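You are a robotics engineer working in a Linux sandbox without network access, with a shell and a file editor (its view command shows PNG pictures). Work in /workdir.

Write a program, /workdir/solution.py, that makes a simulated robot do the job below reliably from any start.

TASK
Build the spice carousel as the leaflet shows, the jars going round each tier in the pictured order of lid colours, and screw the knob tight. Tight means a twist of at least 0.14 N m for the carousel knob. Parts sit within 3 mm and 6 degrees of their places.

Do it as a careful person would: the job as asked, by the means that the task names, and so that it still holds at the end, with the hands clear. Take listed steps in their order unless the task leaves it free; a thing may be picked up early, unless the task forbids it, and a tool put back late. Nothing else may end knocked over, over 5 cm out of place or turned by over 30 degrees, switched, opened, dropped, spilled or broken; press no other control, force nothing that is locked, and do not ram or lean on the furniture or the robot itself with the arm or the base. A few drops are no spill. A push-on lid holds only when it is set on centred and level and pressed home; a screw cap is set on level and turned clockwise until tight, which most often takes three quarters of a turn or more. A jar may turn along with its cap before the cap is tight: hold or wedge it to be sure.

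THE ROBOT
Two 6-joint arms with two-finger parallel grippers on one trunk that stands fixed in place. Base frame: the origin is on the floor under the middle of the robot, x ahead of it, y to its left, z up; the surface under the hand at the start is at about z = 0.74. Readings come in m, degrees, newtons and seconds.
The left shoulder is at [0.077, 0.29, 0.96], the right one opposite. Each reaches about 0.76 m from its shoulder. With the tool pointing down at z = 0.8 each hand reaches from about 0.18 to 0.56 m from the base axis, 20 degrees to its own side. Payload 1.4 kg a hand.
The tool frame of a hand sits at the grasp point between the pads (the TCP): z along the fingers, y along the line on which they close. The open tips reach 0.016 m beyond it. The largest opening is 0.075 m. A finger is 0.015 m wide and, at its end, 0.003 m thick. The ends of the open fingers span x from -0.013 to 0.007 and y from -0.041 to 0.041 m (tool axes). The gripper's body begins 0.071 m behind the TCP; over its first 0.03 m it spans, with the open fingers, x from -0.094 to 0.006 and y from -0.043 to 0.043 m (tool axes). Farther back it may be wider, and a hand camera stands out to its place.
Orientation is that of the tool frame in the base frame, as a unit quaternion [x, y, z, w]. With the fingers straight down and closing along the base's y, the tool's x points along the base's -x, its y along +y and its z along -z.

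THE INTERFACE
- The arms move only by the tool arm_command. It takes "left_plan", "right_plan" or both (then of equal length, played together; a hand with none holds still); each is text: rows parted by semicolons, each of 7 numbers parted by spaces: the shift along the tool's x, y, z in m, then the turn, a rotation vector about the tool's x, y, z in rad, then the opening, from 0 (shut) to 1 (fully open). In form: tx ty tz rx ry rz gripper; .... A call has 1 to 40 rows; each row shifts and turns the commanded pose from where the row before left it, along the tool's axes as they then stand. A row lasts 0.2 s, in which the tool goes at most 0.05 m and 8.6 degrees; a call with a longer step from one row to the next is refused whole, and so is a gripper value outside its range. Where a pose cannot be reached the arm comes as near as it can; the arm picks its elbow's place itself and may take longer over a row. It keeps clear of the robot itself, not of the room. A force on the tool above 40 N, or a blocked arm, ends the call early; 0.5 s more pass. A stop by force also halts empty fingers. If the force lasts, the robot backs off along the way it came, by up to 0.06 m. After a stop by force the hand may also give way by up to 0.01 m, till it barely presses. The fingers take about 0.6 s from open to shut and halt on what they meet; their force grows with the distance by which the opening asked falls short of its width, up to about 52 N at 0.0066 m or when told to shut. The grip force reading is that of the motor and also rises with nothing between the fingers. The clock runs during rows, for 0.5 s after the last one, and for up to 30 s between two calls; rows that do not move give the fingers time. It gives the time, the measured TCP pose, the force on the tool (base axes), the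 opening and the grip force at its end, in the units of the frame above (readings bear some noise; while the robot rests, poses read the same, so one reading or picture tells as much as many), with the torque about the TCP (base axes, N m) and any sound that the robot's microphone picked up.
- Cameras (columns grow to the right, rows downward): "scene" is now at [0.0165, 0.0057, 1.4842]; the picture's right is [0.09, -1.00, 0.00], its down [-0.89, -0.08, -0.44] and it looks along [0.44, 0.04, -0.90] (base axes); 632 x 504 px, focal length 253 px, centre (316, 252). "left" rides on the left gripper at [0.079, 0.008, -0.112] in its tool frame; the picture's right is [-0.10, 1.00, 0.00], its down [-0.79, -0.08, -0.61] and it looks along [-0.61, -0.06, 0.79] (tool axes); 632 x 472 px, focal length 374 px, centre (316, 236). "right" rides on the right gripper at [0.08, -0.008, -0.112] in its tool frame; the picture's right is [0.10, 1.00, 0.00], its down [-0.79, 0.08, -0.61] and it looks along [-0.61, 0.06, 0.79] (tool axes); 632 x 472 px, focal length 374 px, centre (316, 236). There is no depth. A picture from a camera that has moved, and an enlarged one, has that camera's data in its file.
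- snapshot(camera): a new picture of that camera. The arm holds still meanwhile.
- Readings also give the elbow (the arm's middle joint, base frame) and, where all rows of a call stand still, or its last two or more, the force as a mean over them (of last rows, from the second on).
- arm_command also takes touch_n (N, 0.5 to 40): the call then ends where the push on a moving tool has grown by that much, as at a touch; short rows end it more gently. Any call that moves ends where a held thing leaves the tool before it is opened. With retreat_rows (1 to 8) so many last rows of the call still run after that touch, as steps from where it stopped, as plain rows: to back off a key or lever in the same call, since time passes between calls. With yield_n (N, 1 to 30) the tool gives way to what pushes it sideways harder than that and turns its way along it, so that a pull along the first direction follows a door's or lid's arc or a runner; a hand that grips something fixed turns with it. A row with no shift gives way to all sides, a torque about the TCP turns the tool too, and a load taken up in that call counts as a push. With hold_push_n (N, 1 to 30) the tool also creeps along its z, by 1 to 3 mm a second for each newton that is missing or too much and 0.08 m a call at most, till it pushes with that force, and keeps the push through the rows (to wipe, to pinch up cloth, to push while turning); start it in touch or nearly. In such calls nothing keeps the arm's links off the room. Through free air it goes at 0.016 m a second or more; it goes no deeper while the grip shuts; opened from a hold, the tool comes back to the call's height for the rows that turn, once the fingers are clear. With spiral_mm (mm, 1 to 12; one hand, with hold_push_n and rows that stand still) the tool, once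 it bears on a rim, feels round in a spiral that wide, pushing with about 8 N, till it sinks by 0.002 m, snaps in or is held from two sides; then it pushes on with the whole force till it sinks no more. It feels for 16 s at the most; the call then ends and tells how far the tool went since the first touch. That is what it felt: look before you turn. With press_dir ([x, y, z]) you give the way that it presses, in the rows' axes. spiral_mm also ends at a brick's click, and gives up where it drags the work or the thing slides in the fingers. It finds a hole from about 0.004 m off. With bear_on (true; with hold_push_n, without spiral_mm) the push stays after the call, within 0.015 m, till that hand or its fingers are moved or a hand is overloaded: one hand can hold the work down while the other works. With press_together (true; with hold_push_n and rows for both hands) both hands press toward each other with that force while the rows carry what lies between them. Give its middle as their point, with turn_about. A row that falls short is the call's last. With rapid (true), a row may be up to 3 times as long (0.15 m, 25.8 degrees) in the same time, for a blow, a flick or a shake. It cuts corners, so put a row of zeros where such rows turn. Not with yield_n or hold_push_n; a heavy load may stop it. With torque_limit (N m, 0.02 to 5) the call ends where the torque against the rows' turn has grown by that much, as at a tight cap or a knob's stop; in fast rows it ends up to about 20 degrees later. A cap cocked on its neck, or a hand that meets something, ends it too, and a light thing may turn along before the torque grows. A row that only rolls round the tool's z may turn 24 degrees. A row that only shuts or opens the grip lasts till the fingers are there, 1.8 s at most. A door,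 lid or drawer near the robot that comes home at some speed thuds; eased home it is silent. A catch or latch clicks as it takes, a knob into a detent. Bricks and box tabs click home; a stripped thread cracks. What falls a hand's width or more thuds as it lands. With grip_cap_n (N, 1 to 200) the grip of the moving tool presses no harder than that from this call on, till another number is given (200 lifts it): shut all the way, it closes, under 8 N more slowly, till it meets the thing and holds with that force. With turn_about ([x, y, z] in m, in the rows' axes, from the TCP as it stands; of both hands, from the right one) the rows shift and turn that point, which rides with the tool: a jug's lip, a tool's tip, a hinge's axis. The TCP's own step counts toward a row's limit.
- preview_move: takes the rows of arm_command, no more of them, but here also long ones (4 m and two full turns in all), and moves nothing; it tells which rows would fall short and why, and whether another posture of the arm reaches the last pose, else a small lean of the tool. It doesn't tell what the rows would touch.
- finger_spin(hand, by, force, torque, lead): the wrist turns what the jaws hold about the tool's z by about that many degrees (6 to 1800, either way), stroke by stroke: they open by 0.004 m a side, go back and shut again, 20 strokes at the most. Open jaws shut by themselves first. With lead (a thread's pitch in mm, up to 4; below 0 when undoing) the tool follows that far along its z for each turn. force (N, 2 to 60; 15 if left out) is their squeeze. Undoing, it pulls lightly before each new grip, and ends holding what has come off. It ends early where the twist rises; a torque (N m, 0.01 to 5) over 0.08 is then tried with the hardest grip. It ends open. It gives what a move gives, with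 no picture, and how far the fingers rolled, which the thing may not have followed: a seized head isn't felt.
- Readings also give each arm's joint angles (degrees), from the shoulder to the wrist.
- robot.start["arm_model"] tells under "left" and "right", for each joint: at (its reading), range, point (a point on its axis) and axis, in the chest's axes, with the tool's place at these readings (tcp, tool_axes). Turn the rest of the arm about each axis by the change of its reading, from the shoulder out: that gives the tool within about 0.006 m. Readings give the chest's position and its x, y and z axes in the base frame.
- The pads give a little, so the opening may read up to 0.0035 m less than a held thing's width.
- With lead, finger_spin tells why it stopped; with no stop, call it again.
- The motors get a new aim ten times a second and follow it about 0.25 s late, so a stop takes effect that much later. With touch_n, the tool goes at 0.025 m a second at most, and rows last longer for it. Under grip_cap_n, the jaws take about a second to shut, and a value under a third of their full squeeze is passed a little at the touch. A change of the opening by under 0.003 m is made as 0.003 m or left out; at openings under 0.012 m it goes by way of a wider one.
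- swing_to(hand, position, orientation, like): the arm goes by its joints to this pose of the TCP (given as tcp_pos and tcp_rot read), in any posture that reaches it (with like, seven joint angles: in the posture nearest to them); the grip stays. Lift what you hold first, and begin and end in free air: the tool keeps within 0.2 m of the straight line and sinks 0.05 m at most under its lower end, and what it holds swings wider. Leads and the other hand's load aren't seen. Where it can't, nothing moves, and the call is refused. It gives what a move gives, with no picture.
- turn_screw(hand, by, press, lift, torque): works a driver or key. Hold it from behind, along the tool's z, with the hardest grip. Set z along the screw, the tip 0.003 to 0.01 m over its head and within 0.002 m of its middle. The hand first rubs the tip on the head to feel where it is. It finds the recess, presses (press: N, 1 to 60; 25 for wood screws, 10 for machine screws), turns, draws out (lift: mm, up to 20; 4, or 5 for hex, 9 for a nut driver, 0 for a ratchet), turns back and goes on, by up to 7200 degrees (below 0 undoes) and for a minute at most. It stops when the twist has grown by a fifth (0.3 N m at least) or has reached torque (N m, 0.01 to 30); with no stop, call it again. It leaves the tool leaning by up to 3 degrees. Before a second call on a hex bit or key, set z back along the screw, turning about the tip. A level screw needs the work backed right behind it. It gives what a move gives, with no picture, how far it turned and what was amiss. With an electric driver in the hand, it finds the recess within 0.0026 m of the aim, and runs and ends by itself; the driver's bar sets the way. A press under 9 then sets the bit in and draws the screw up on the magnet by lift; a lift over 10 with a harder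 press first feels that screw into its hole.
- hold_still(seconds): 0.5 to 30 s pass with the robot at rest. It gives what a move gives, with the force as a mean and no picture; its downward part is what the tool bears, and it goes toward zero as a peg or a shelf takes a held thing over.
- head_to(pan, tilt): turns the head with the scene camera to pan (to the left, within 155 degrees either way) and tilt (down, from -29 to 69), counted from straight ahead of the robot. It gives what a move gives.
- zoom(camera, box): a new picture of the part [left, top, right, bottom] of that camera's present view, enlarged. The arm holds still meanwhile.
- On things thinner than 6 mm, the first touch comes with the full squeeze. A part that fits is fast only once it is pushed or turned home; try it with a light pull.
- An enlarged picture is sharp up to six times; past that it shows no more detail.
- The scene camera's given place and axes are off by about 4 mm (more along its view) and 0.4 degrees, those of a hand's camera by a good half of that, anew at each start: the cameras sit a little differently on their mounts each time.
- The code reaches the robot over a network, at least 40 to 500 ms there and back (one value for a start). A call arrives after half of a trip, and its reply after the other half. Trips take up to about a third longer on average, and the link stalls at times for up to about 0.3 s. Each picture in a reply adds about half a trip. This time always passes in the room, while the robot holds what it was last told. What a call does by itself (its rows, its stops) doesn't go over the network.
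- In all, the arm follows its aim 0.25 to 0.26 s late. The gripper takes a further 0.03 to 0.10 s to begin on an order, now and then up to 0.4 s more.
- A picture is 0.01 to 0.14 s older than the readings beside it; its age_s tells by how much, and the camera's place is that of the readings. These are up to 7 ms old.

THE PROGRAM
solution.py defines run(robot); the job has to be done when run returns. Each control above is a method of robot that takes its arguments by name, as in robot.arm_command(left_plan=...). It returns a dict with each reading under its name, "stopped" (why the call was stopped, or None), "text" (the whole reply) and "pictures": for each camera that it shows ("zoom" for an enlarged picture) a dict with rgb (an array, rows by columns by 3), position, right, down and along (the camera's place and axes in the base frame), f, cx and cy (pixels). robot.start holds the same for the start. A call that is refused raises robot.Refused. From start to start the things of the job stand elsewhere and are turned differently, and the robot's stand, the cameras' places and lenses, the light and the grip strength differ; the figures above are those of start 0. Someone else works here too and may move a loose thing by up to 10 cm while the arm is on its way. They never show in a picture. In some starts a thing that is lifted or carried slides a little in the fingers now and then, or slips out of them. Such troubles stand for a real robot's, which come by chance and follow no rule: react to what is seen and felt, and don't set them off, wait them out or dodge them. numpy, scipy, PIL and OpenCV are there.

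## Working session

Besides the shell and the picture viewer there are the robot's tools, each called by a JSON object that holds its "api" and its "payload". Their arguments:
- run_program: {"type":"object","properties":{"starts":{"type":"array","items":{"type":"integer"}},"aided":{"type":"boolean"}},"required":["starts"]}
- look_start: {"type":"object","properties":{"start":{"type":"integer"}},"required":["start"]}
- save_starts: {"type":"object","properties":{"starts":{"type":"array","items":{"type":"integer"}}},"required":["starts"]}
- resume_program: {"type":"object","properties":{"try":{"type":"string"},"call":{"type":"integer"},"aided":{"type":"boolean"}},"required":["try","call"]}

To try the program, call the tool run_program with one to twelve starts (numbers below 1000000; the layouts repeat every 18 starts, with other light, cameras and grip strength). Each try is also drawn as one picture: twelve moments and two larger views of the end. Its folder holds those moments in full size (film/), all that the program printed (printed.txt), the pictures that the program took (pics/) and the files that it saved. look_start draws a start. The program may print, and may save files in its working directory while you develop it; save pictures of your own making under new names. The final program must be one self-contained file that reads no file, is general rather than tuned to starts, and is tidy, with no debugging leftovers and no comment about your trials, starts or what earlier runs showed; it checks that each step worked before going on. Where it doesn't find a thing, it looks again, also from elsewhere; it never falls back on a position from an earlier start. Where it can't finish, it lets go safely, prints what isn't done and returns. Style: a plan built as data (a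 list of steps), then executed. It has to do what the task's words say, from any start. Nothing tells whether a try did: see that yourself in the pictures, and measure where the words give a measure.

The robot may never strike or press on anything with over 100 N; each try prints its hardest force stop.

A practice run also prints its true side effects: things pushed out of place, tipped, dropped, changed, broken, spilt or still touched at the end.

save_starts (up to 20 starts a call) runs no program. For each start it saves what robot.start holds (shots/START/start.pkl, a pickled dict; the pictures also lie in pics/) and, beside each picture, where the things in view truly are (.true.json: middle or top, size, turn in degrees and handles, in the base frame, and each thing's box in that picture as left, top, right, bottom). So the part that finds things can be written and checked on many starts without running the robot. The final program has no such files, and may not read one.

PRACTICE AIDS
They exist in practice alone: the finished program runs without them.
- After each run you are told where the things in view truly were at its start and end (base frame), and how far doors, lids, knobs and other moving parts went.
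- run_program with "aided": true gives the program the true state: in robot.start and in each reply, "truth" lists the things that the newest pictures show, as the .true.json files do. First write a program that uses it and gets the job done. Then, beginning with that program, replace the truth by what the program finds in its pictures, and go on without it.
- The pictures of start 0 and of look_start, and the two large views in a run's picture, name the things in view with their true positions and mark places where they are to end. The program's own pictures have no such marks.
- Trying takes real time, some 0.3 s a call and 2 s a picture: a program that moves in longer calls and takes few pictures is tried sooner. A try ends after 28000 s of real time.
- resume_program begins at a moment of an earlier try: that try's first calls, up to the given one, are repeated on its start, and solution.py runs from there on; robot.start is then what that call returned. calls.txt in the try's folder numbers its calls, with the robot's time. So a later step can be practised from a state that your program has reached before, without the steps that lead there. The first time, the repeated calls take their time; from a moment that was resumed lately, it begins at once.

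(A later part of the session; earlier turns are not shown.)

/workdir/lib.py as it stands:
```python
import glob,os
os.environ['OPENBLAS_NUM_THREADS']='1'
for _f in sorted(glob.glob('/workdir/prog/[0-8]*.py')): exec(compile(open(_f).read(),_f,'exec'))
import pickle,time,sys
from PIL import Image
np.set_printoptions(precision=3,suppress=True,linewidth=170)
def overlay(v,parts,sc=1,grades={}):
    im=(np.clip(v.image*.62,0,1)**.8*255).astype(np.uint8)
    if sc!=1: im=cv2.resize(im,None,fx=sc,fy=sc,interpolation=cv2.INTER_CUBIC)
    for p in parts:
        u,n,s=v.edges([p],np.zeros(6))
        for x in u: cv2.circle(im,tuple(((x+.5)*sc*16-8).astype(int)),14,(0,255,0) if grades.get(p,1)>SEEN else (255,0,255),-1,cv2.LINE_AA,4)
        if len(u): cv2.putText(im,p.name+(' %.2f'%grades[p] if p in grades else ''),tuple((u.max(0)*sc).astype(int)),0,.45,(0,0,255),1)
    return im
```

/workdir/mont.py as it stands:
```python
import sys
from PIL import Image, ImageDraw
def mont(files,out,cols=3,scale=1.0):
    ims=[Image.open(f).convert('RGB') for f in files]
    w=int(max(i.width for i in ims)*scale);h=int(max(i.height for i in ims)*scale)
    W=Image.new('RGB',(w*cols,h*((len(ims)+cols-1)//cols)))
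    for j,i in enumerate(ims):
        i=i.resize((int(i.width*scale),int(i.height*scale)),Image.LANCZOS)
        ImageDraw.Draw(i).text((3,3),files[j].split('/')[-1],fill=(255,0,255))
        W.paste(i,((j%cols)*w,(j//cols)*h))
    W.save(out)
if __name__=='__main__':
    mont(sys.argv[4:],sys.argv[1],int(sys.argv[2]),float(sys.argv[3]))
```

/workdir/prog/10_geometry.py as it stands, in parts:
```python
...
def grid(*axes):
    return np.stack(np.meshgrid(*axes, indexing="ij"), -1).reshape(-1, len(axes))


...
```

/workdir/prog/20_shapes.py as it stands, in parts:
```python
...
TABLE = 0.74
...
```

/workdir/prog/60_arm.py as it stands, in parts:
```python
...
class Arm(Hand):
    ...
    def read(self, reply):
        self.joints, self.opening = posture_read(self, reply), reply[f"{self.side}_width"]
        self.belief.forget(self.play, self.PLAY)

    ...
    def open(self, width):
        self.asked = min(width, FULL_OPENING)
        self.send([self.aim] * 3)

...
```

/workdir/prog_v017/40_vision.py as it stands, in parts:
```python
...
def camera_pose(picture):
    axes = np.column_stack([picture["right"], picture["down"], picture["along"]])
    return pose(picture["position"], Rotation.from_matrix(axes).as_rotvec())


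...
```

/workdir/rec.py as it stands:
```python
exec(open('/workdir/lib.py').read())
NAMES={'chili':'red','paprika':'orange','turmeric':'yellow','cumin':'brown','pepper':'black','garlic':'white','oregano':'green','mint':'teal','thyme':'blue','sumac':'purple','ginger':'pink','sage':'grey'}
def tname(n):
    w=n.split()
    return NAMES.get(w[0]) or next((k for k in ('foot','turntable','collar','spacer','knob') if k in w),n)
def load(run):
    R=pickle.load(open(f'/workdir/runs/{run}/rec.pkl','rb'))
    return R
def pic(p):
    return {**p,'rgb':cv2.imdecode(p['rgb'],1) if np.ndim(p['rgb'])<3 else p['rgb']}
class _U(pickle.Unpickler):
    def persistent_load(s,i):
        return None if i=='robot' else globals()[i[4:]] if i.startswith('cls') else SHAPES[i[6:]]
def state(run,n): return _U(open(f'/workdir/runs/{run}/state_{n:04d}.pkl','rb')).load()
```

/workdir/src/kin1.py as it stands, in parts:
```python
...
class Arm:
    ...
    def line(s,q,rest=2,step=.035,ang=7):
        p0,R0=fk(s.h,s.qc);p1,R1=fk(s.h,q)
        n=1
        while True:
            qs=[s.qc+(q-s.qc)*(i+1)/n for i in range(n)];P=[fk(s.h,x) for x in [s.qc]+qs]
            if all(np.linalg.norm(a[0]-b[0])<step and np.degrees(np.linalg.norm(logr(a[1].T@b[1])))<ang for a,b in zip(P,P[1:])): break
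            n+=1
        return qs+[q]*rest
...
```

View /tmp/m.png

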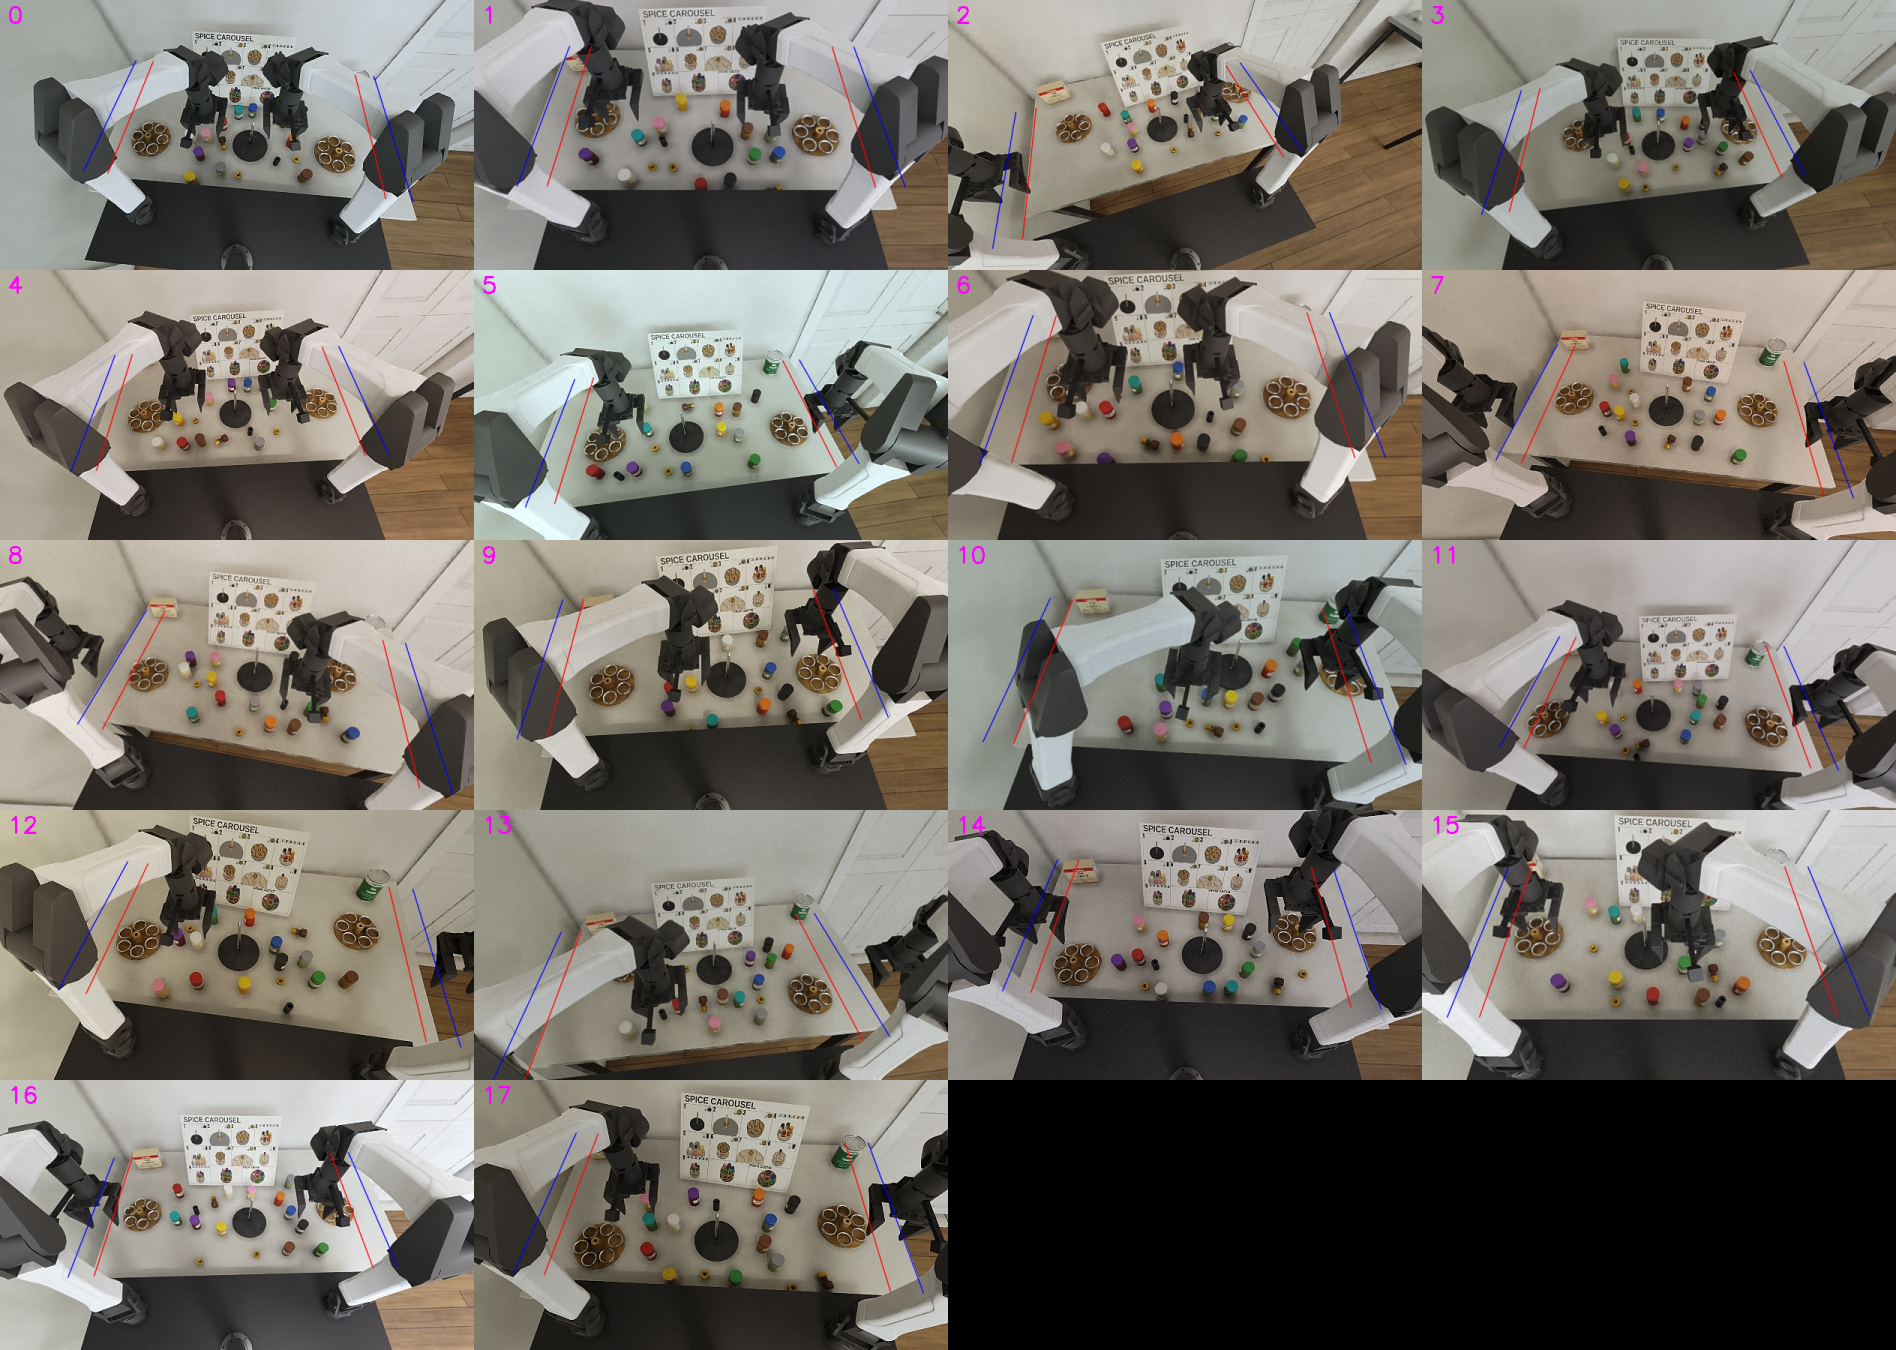

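```bash
cd /workdir; sed -i "/line=\[x for x/d" t54.py; rm /tmp/m.png; python t54.py
```

```text
0 leaflet [591.  45.] 2 robot y in table -24 foot [-210.  -62.] tt [[379.0, 414.0], [376.0, -388.0]] small y max 229Traceback (most recent call last):
  File "/workdir/t54.py", line 12, in <module>
    p=[r for r in R if r[1]=='snapshot' and r[2]['camera']=='scene'][0][3]['pictures']['scene'];p=pic(p);C=camera_pose(p)
      ~~~~~~~~~~~~~~~~~~~~~~~~~~~~~~~~~~~~~~~~~~~~~~~~~~~~~~~~~~~~~~^^^
IndexError: list index out of range
```

```bash
cd /workdir; python - <<'EOF'
s=open('t54.py').read()
s=s.replace("p=[r for r in R if r[1]=='snapshot' and r[2]['camera']=='scene'][0][3]['pictures']['scene'];p=pic(p)","p=[r[3]['pictures']['scene'] for r in R if 'scene' in r[3].get('pictures',{})][-1];p=pic(p)")
open('t54.py','w').write(s)
EOF
python t54.py
```

```text
0 leaflet [591.  45.] 2 robot y in table -24 foot [-210.  -62.] tt [[379.0, 414.0], [376.0, -388.0]] small y max 229
1 leaflet [579.  18.] 2 robot y in table 2 foot [-231.  -15.] tt [[394.0, -386.0], [468.0, 435.0]] small y max 414
2 leaflet [ 720. -117.] 6 robot y in table 192 foot [-198.   78.] tt [[633.0, -517.0], [651.0, 358.0]] small y max 201
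3 leaflet [ 648. -120.] -8 robot y in table 29 foot [-238.   32.] tt [[459.0, -448.0], [513.0, 296.0]] small y max 141
4 leaflet [651. -57.] 4 robot y in table 102 foot [-218.   53.] tt [[438.0, 395.0], [464.0, -431.0]] small y max 303
5 leaflet [651. -33.] -6 robot y in table -35 foot [-242.   54.] tt [[398.0, -418.0], [430.0, 394.0]] small y max 391
6 leaflet [573.  15.] 8 robot y in table 65 foot [-188.   46.] tt [[421.0, -374.0], [493.0, 415.0]] small y max 434
7 leaflet [672. -39.] 0 robot y in table 39 foot [-188.   66.] tt [[503.0, 443.0], [529.0, -365.0]] small y max 278
8 leaflet [675.  57.] 2 robot y in table -33 foot [-151.  -21.] tt [[455.0, 479.0], [594.0, -308.0]] small y max 317
9 leaflet [600. -81.] 2 robot y in table 102 foot [-223.   13.] tt [[379.0, 357.0], [383.0, -433.0]] small y max 134
10 leaflet [648. -99.] 0 robot y in table 99 foot [-154.  -38.] tt [[564.0, 384.0], [498.0, -543.0]] small y max 204
11 leaflet [594. -93.] 4 robot y in table 134 foot [-201.  162.] tt [[332.0, 502.0], [358.0, -422.0]] small y max 259
12 leaflet [651.  87.] -6 robot y in table -155 foot [-220.  -59.] tt [[581.0, -388.0], [428.0, 427.0]] small y max 281
13 leaflet [672. -60.] -4 robot y in table 13 foot [-130.  -24.] tt [[599.0, 292.0], [386.0, -437.0]] small y max 244
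14 leaflet [585. -15.] -4 robot y in table -26 foot [-213.  -43.] tt [[317.0, 412.0], [478.0, -404.0]] small y max 250
15 leaflet [624. -63.] -2 robot y in table 41 foot [-198.   94.] tt [[441.0, -438.0], [479.0, 422.0]] small y max 299
16 leaflet [642.   3.] -4 robot y in table -48 foot [-217.  -86.] tt [[472.0, 416.0], [476.0, -468.0]] small y max 257
17 leaflet [594. -57.] -8 robot y in table -26 foot [-251.   26.] tt [[425.0, -441.0], [312.0, 401.0]] small y max 258
```

View /tmp/m.png

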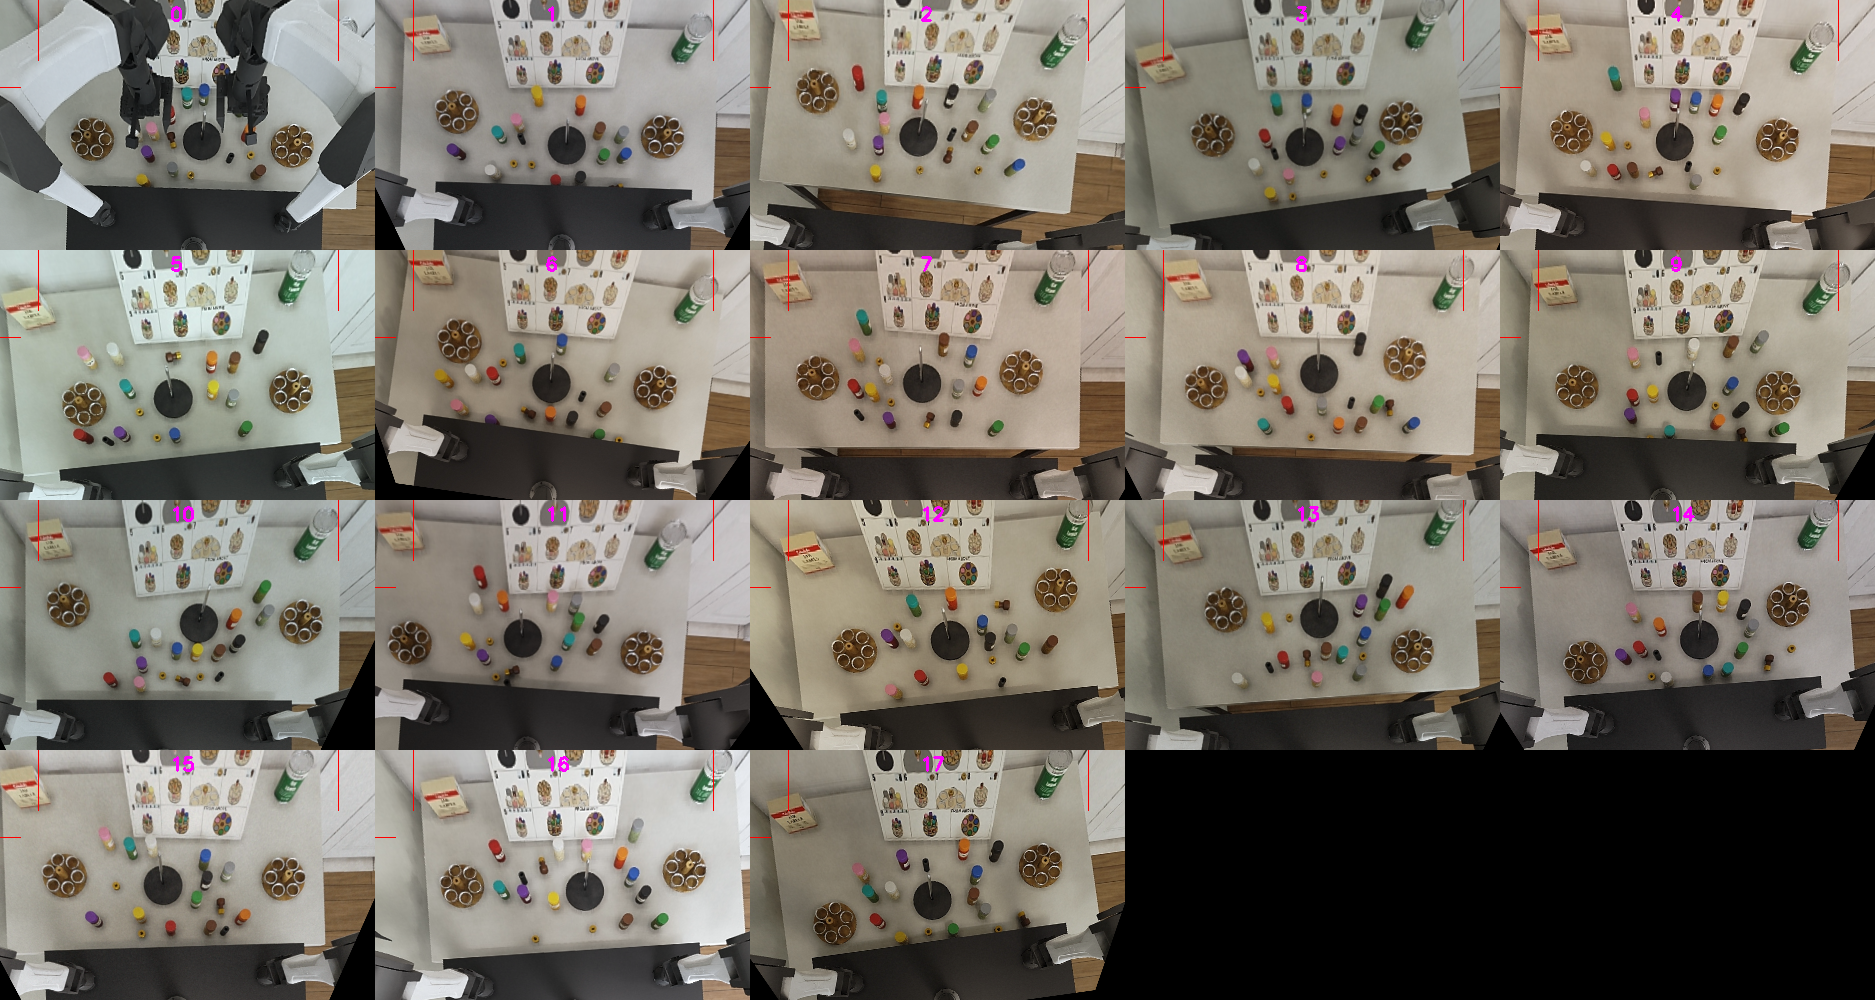

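```bash
cd /workdir; cat > t55.py <<'EOF'
exec(open('rec.py').read())
ims=[]
for k in range(1,18):
    d=sorted(glob.glob(f'runs/01[56]_start{k}/rec.pkl'));R=pickle.load(open(d[-1],'rb'))
    p=pic([r[3]['pictures']['scene'] for r in R if 'scene' in r[3].get('pictures',{})][-1]);C=camera_pose(p)
    g=grid(np.arange(1.0,.1,-.003),np.arange(.78,.42,-.003),(TABLE,));lo=(g-C[:3,3])@C[:3,:3];u=(np.array([p['cx'],p['cy']])-.5+p['f']*lo[:,:2]/lo[:,2:]).reshape(300,120,2).astype(np.float32)
    im=cv2.remap(p['rgb'],u,None,cv2.INTER_CUBIC);im=np.clip((im.astype(float)-np.median(im))*3+150,0,255).astype(np.uint8)
    for y in (.55,.6,.65,.7):
        for a in (0,140,280): cv2.line(im,(round((.78-y)/.003),a),(round((.78-y)/.003),a+20),(255,0,0) if y==.6 else (0,0,255),1)
    cv2.putText(im,str(k),(85,20),0,.6,(255,0,255),2);ims.append(np.pad(im,((1,1),(1,1),(0,0))))
ims+=[0*ims[0]]
cv2.imwrite('/tmp/m.png',cv2.resize(np.vstack([np.hstack(ims[i:i+9]) for i in (0,9)]),None,fx=1.4,fy=1.4)[...,::-1])
EOF
python t55.py
```

```text
Traceback (most recent call last):
  File "/workdir/t55.py", line 6, in <module>
    g=grid(np.arange(1.0,.1,-.003),np.arange(.78,.42,-.003),(TABLE,));lo=(g-C[:3,3])@C[:3,:3];u=(np.array([p['cx'],p['cy']])-.5+p['f']*lo[:,:2]/lo[:,2:]).reshape(300,120,2).astype(np.float32)
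                                                                                                ~~~~~~~~~~~~~~~~~~~~~~~~~~~~~~~~~~~~~~~~~~~~~~~~~~~~~~~~~~~~~~~~~^^^^^^^^^^^
ValueError: cannot reshape array of size 72600 into shape (300,120,2)
```

View /tmp/m.png

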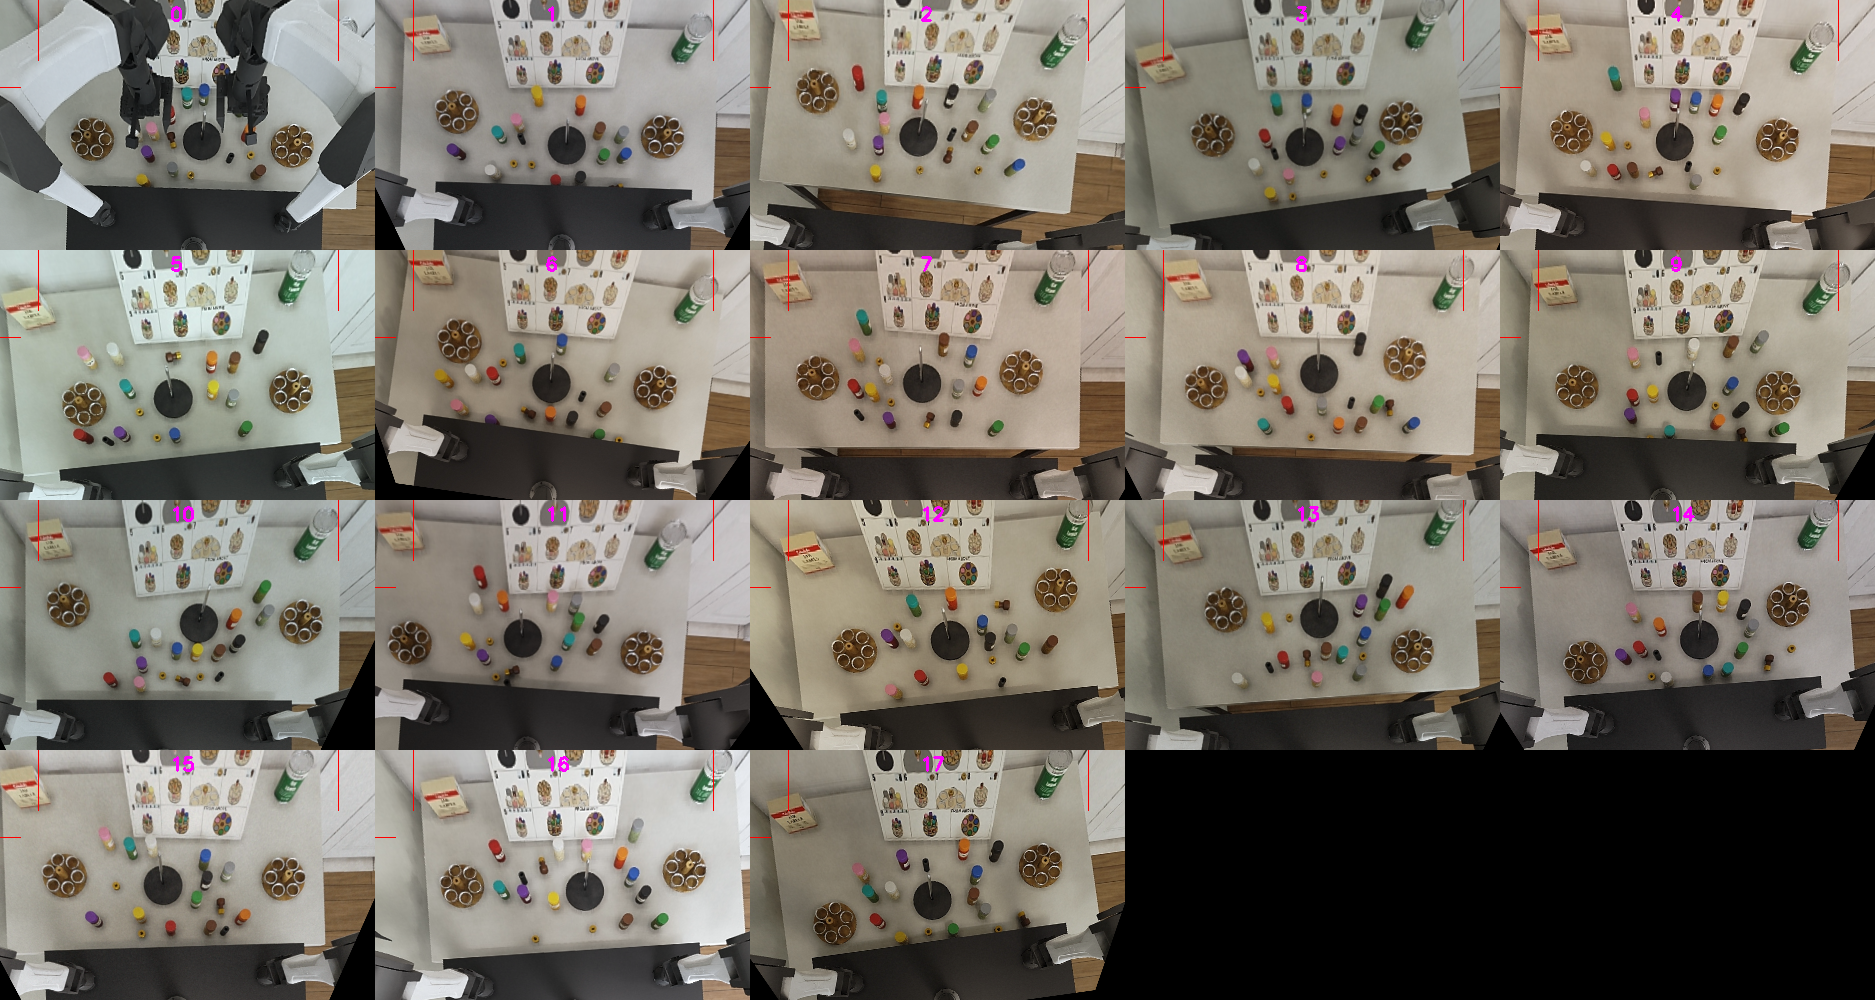

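```bash
cd /workdir; rm /tmp/m.png; sed -i 's/reshape(300,120,2)/reshape(-1,121,2)/' t55.py; python t55.py && ls /tmp/m.png
```

```text
Traceback (most recent call last):
  File "/workdir/t55.py", line 4, in <module>
    d=sorted(glob.glob(f'runs/01[56]_start{k}/rec.pkl'));R=pickle.load(open(d[-1],'rb'))
                                                                            ~^^^^
IndexError: list index out of range
```

```bash
cd /workdir; sed -i "s/01\[56\]_start/01[2-6]_start/" t55.py; python t55.py && ls /tmp/m.png
```

```text
/tmp/m.png
```

View /tmp/m.png

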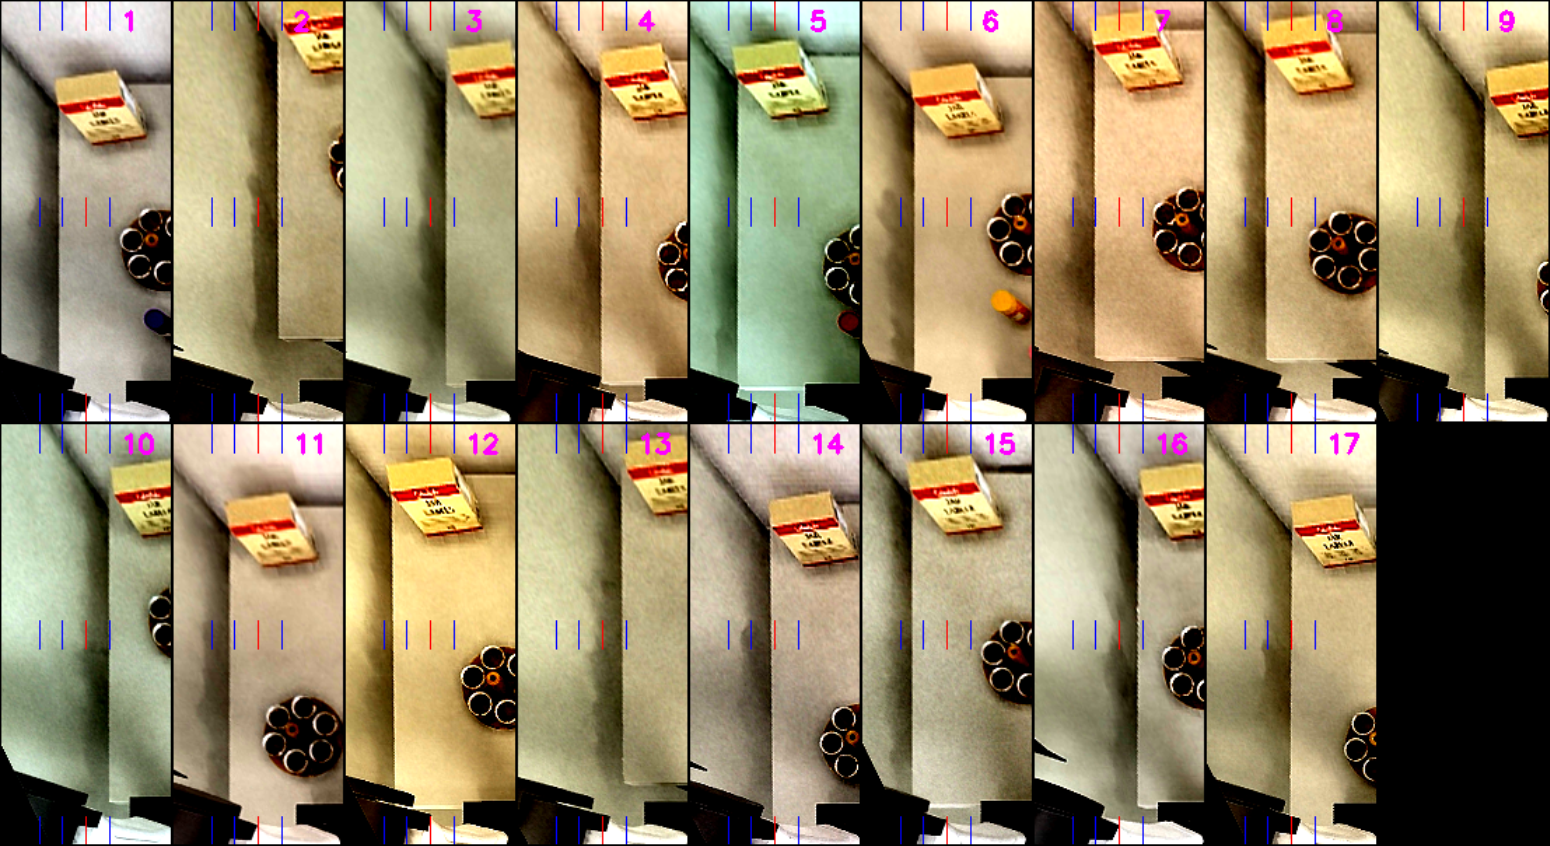

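```bash
cd /workdir; R=runs/022_start1; sed -n 552,600p $R/dev.txt | grep "choice\|bring\|PRINT\|search\|grip_cap" | cut -c1-200; sed -n 94,122p prog/20_shapes.py; sed -n 47,66p prog/20_shapes.py; python mont.py /tmp/m.png 2 0.7 $R/ov_0287.jpg $R/ov_0290.jpg
```

```text
#305 search found [] missing ['knob']
#308 search found [('knob', [194.0, -234.0], 'lying')] missing []
   choice knob right cost 1.20 tilt -28 head -57 lift 90 slant 1 at [ 193.94 -234.21  751.8 ]
#317 751.9s arm_command {'right_plan': 5, 'grip_cap_n': 30} F[-0.4, 0.2, 0.0] T[0.0, -0.01, -0.02] w22.1 g26 
   bring cost 2.43 tilt -29 head 30 lift 60 to [ 410.   -355.43  751.8 ]
   choice knob right cost 0.06 tilt 30 head 33 lift 90 slant 0 at [ 412.54 -359.24  751.8 ]
SHAPES = {
    "jar": Shape(
        [profile([(0, 0), (17, 0), (19, 1.5), (19, 49), (17.5, 52), (19.6, 52), (19.6, 66.8), (18.4, 68), (0, 68)])],
        [rod(18.5, 1, 49), rod(19.1, 52.5, 67)], face=(68, 15, 19.5), grip=39.2, tips=(42, 18), weight=0.95,
        bands=[(54, 64, 19.6), (5, 43, 19)]),
    "collar": Shape(
        [profile([(5.5, 0), (13.1, 0), (13.8, 0.7), (13.8, 11.3), (13.1, 12), (6.7, 12), (5.5, 10.8), (5.5, 0)])],
        [rod(13.3, 0.5, 10.3)], face=(12, 10, 13.8), grip=27.6, tips=(2.5,)),
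    "spacer": Shape(
        [profile([(5.4, 0), (10.5, 0), (11.9, 1.2), (11.9, 48.8), (10.5, 50), (6.7, 50), (5.4, 48.8), (5.4, 0)])],
        [rod(11.4, 1, 48.3)], face=(50, 9, 11.9), grip=23.8, tips=(30, 10), bands=[(4, 46, 11.9)]),
    "foot": Shape(
        [profile([(0, 0), (74, 0), (75.7, 2.8), (75.7, 8), (74.7, 9), (5, 9)]),
         profile([(5, 18), (5, 170), (4, 171), (4, 186), (3, 187), (0, 187)])],
        [rod(74.7, 2, 8.5), rod(14, 8.5, 17), rod(4.6, 17, 170), rod(3.5, 170, 186.4)], face=(9, 68, 75.7)),
    "turntable": Shape(
        [profile([(5.5, 0), (84.3, 0), (85, 0.7), (85, 4.6), (84.3, 5.3), (14, 5.3)]),
         profile([(14, 5.3), (14, 39.5), (13.5, 40), (5.5, 40), (5.5, 5.3)], creases=(3,))]
        + [profile([(24.8, 16), (24.8, 17.6), (20.8, 17), (20.8, 16)], (1, 2), ring) for ring in RINGS],
        [rod(84.2, 0.5, 4.8), rod(13.5, 5, 39.3)] + [rod(24.3, 5, 16.4, ring) for ring in RINGS],
        face=(5, 79, 85), grip=28, tips=(20,), weight=1.7),
    "knob": Shape(
        [profile([(0, 0), (11.2, 0), (11.8, 0.6), (11.8, 16), (8.9, 22.5), (8.7, 29), (16.3, 35.5),
                  (16.3, 51.5), (14.8, 54.5), (9, 57.3), (0, 58)], creases=(3,))],
        [rod(11.3, 0.5, 15.5), rod(8.2, 15.5, 36), rod(15.8, 36, 51.5), rod(12, 51.5, 55.5)],
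        face=(56, 10, 16.3), grip=32.6, tips=(33,), bands=[(36, 50, 16.3), (3, 13, 11.8)]),
}

# The leaflet's board about the middle of its lower edge, and some of its drawings (y, z, colour).
    def __init__(self, profiles, rods, face, grip=0, tips=(), weight=0.4, bands=()):
        self.profiles, self.rods, self.weight = profiles, Rods(rods), weight
        self.face, self.grip, self.tips, self.bands = (np.array(x) * MM for x in (face, grip, tips, bands))
        self.skin = self.rods.skin()
        self.height = max(part.points[:, 1].max() for part in profiles)
        self.radius = max(part.points[:, 0].max() for part in profiles)
        self.middle = outer([self.height / 2], Z)

    def width(self, held):
        """How far it keeps the fingers apart at a pose in the tool's frame."""
        if abs(held[1, 2]) > 0.7:
            return self.height
        level = carry(inverse(held), PAD[None])[0, 2]
        return 2 * self.bands[-1, 2] if len(self.bands) and level < self.height / 3 else self.grip

    def lying(self):
        """Its pose on its side about its middle, with the top towards +x."""
        (top, _, wide), (_, _, narrow) = self.bands[[0, -1]]
        return pose(narrow * Z - self.height / 2 * X, np.arccos((wide - narrow) / top) * Y)
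```

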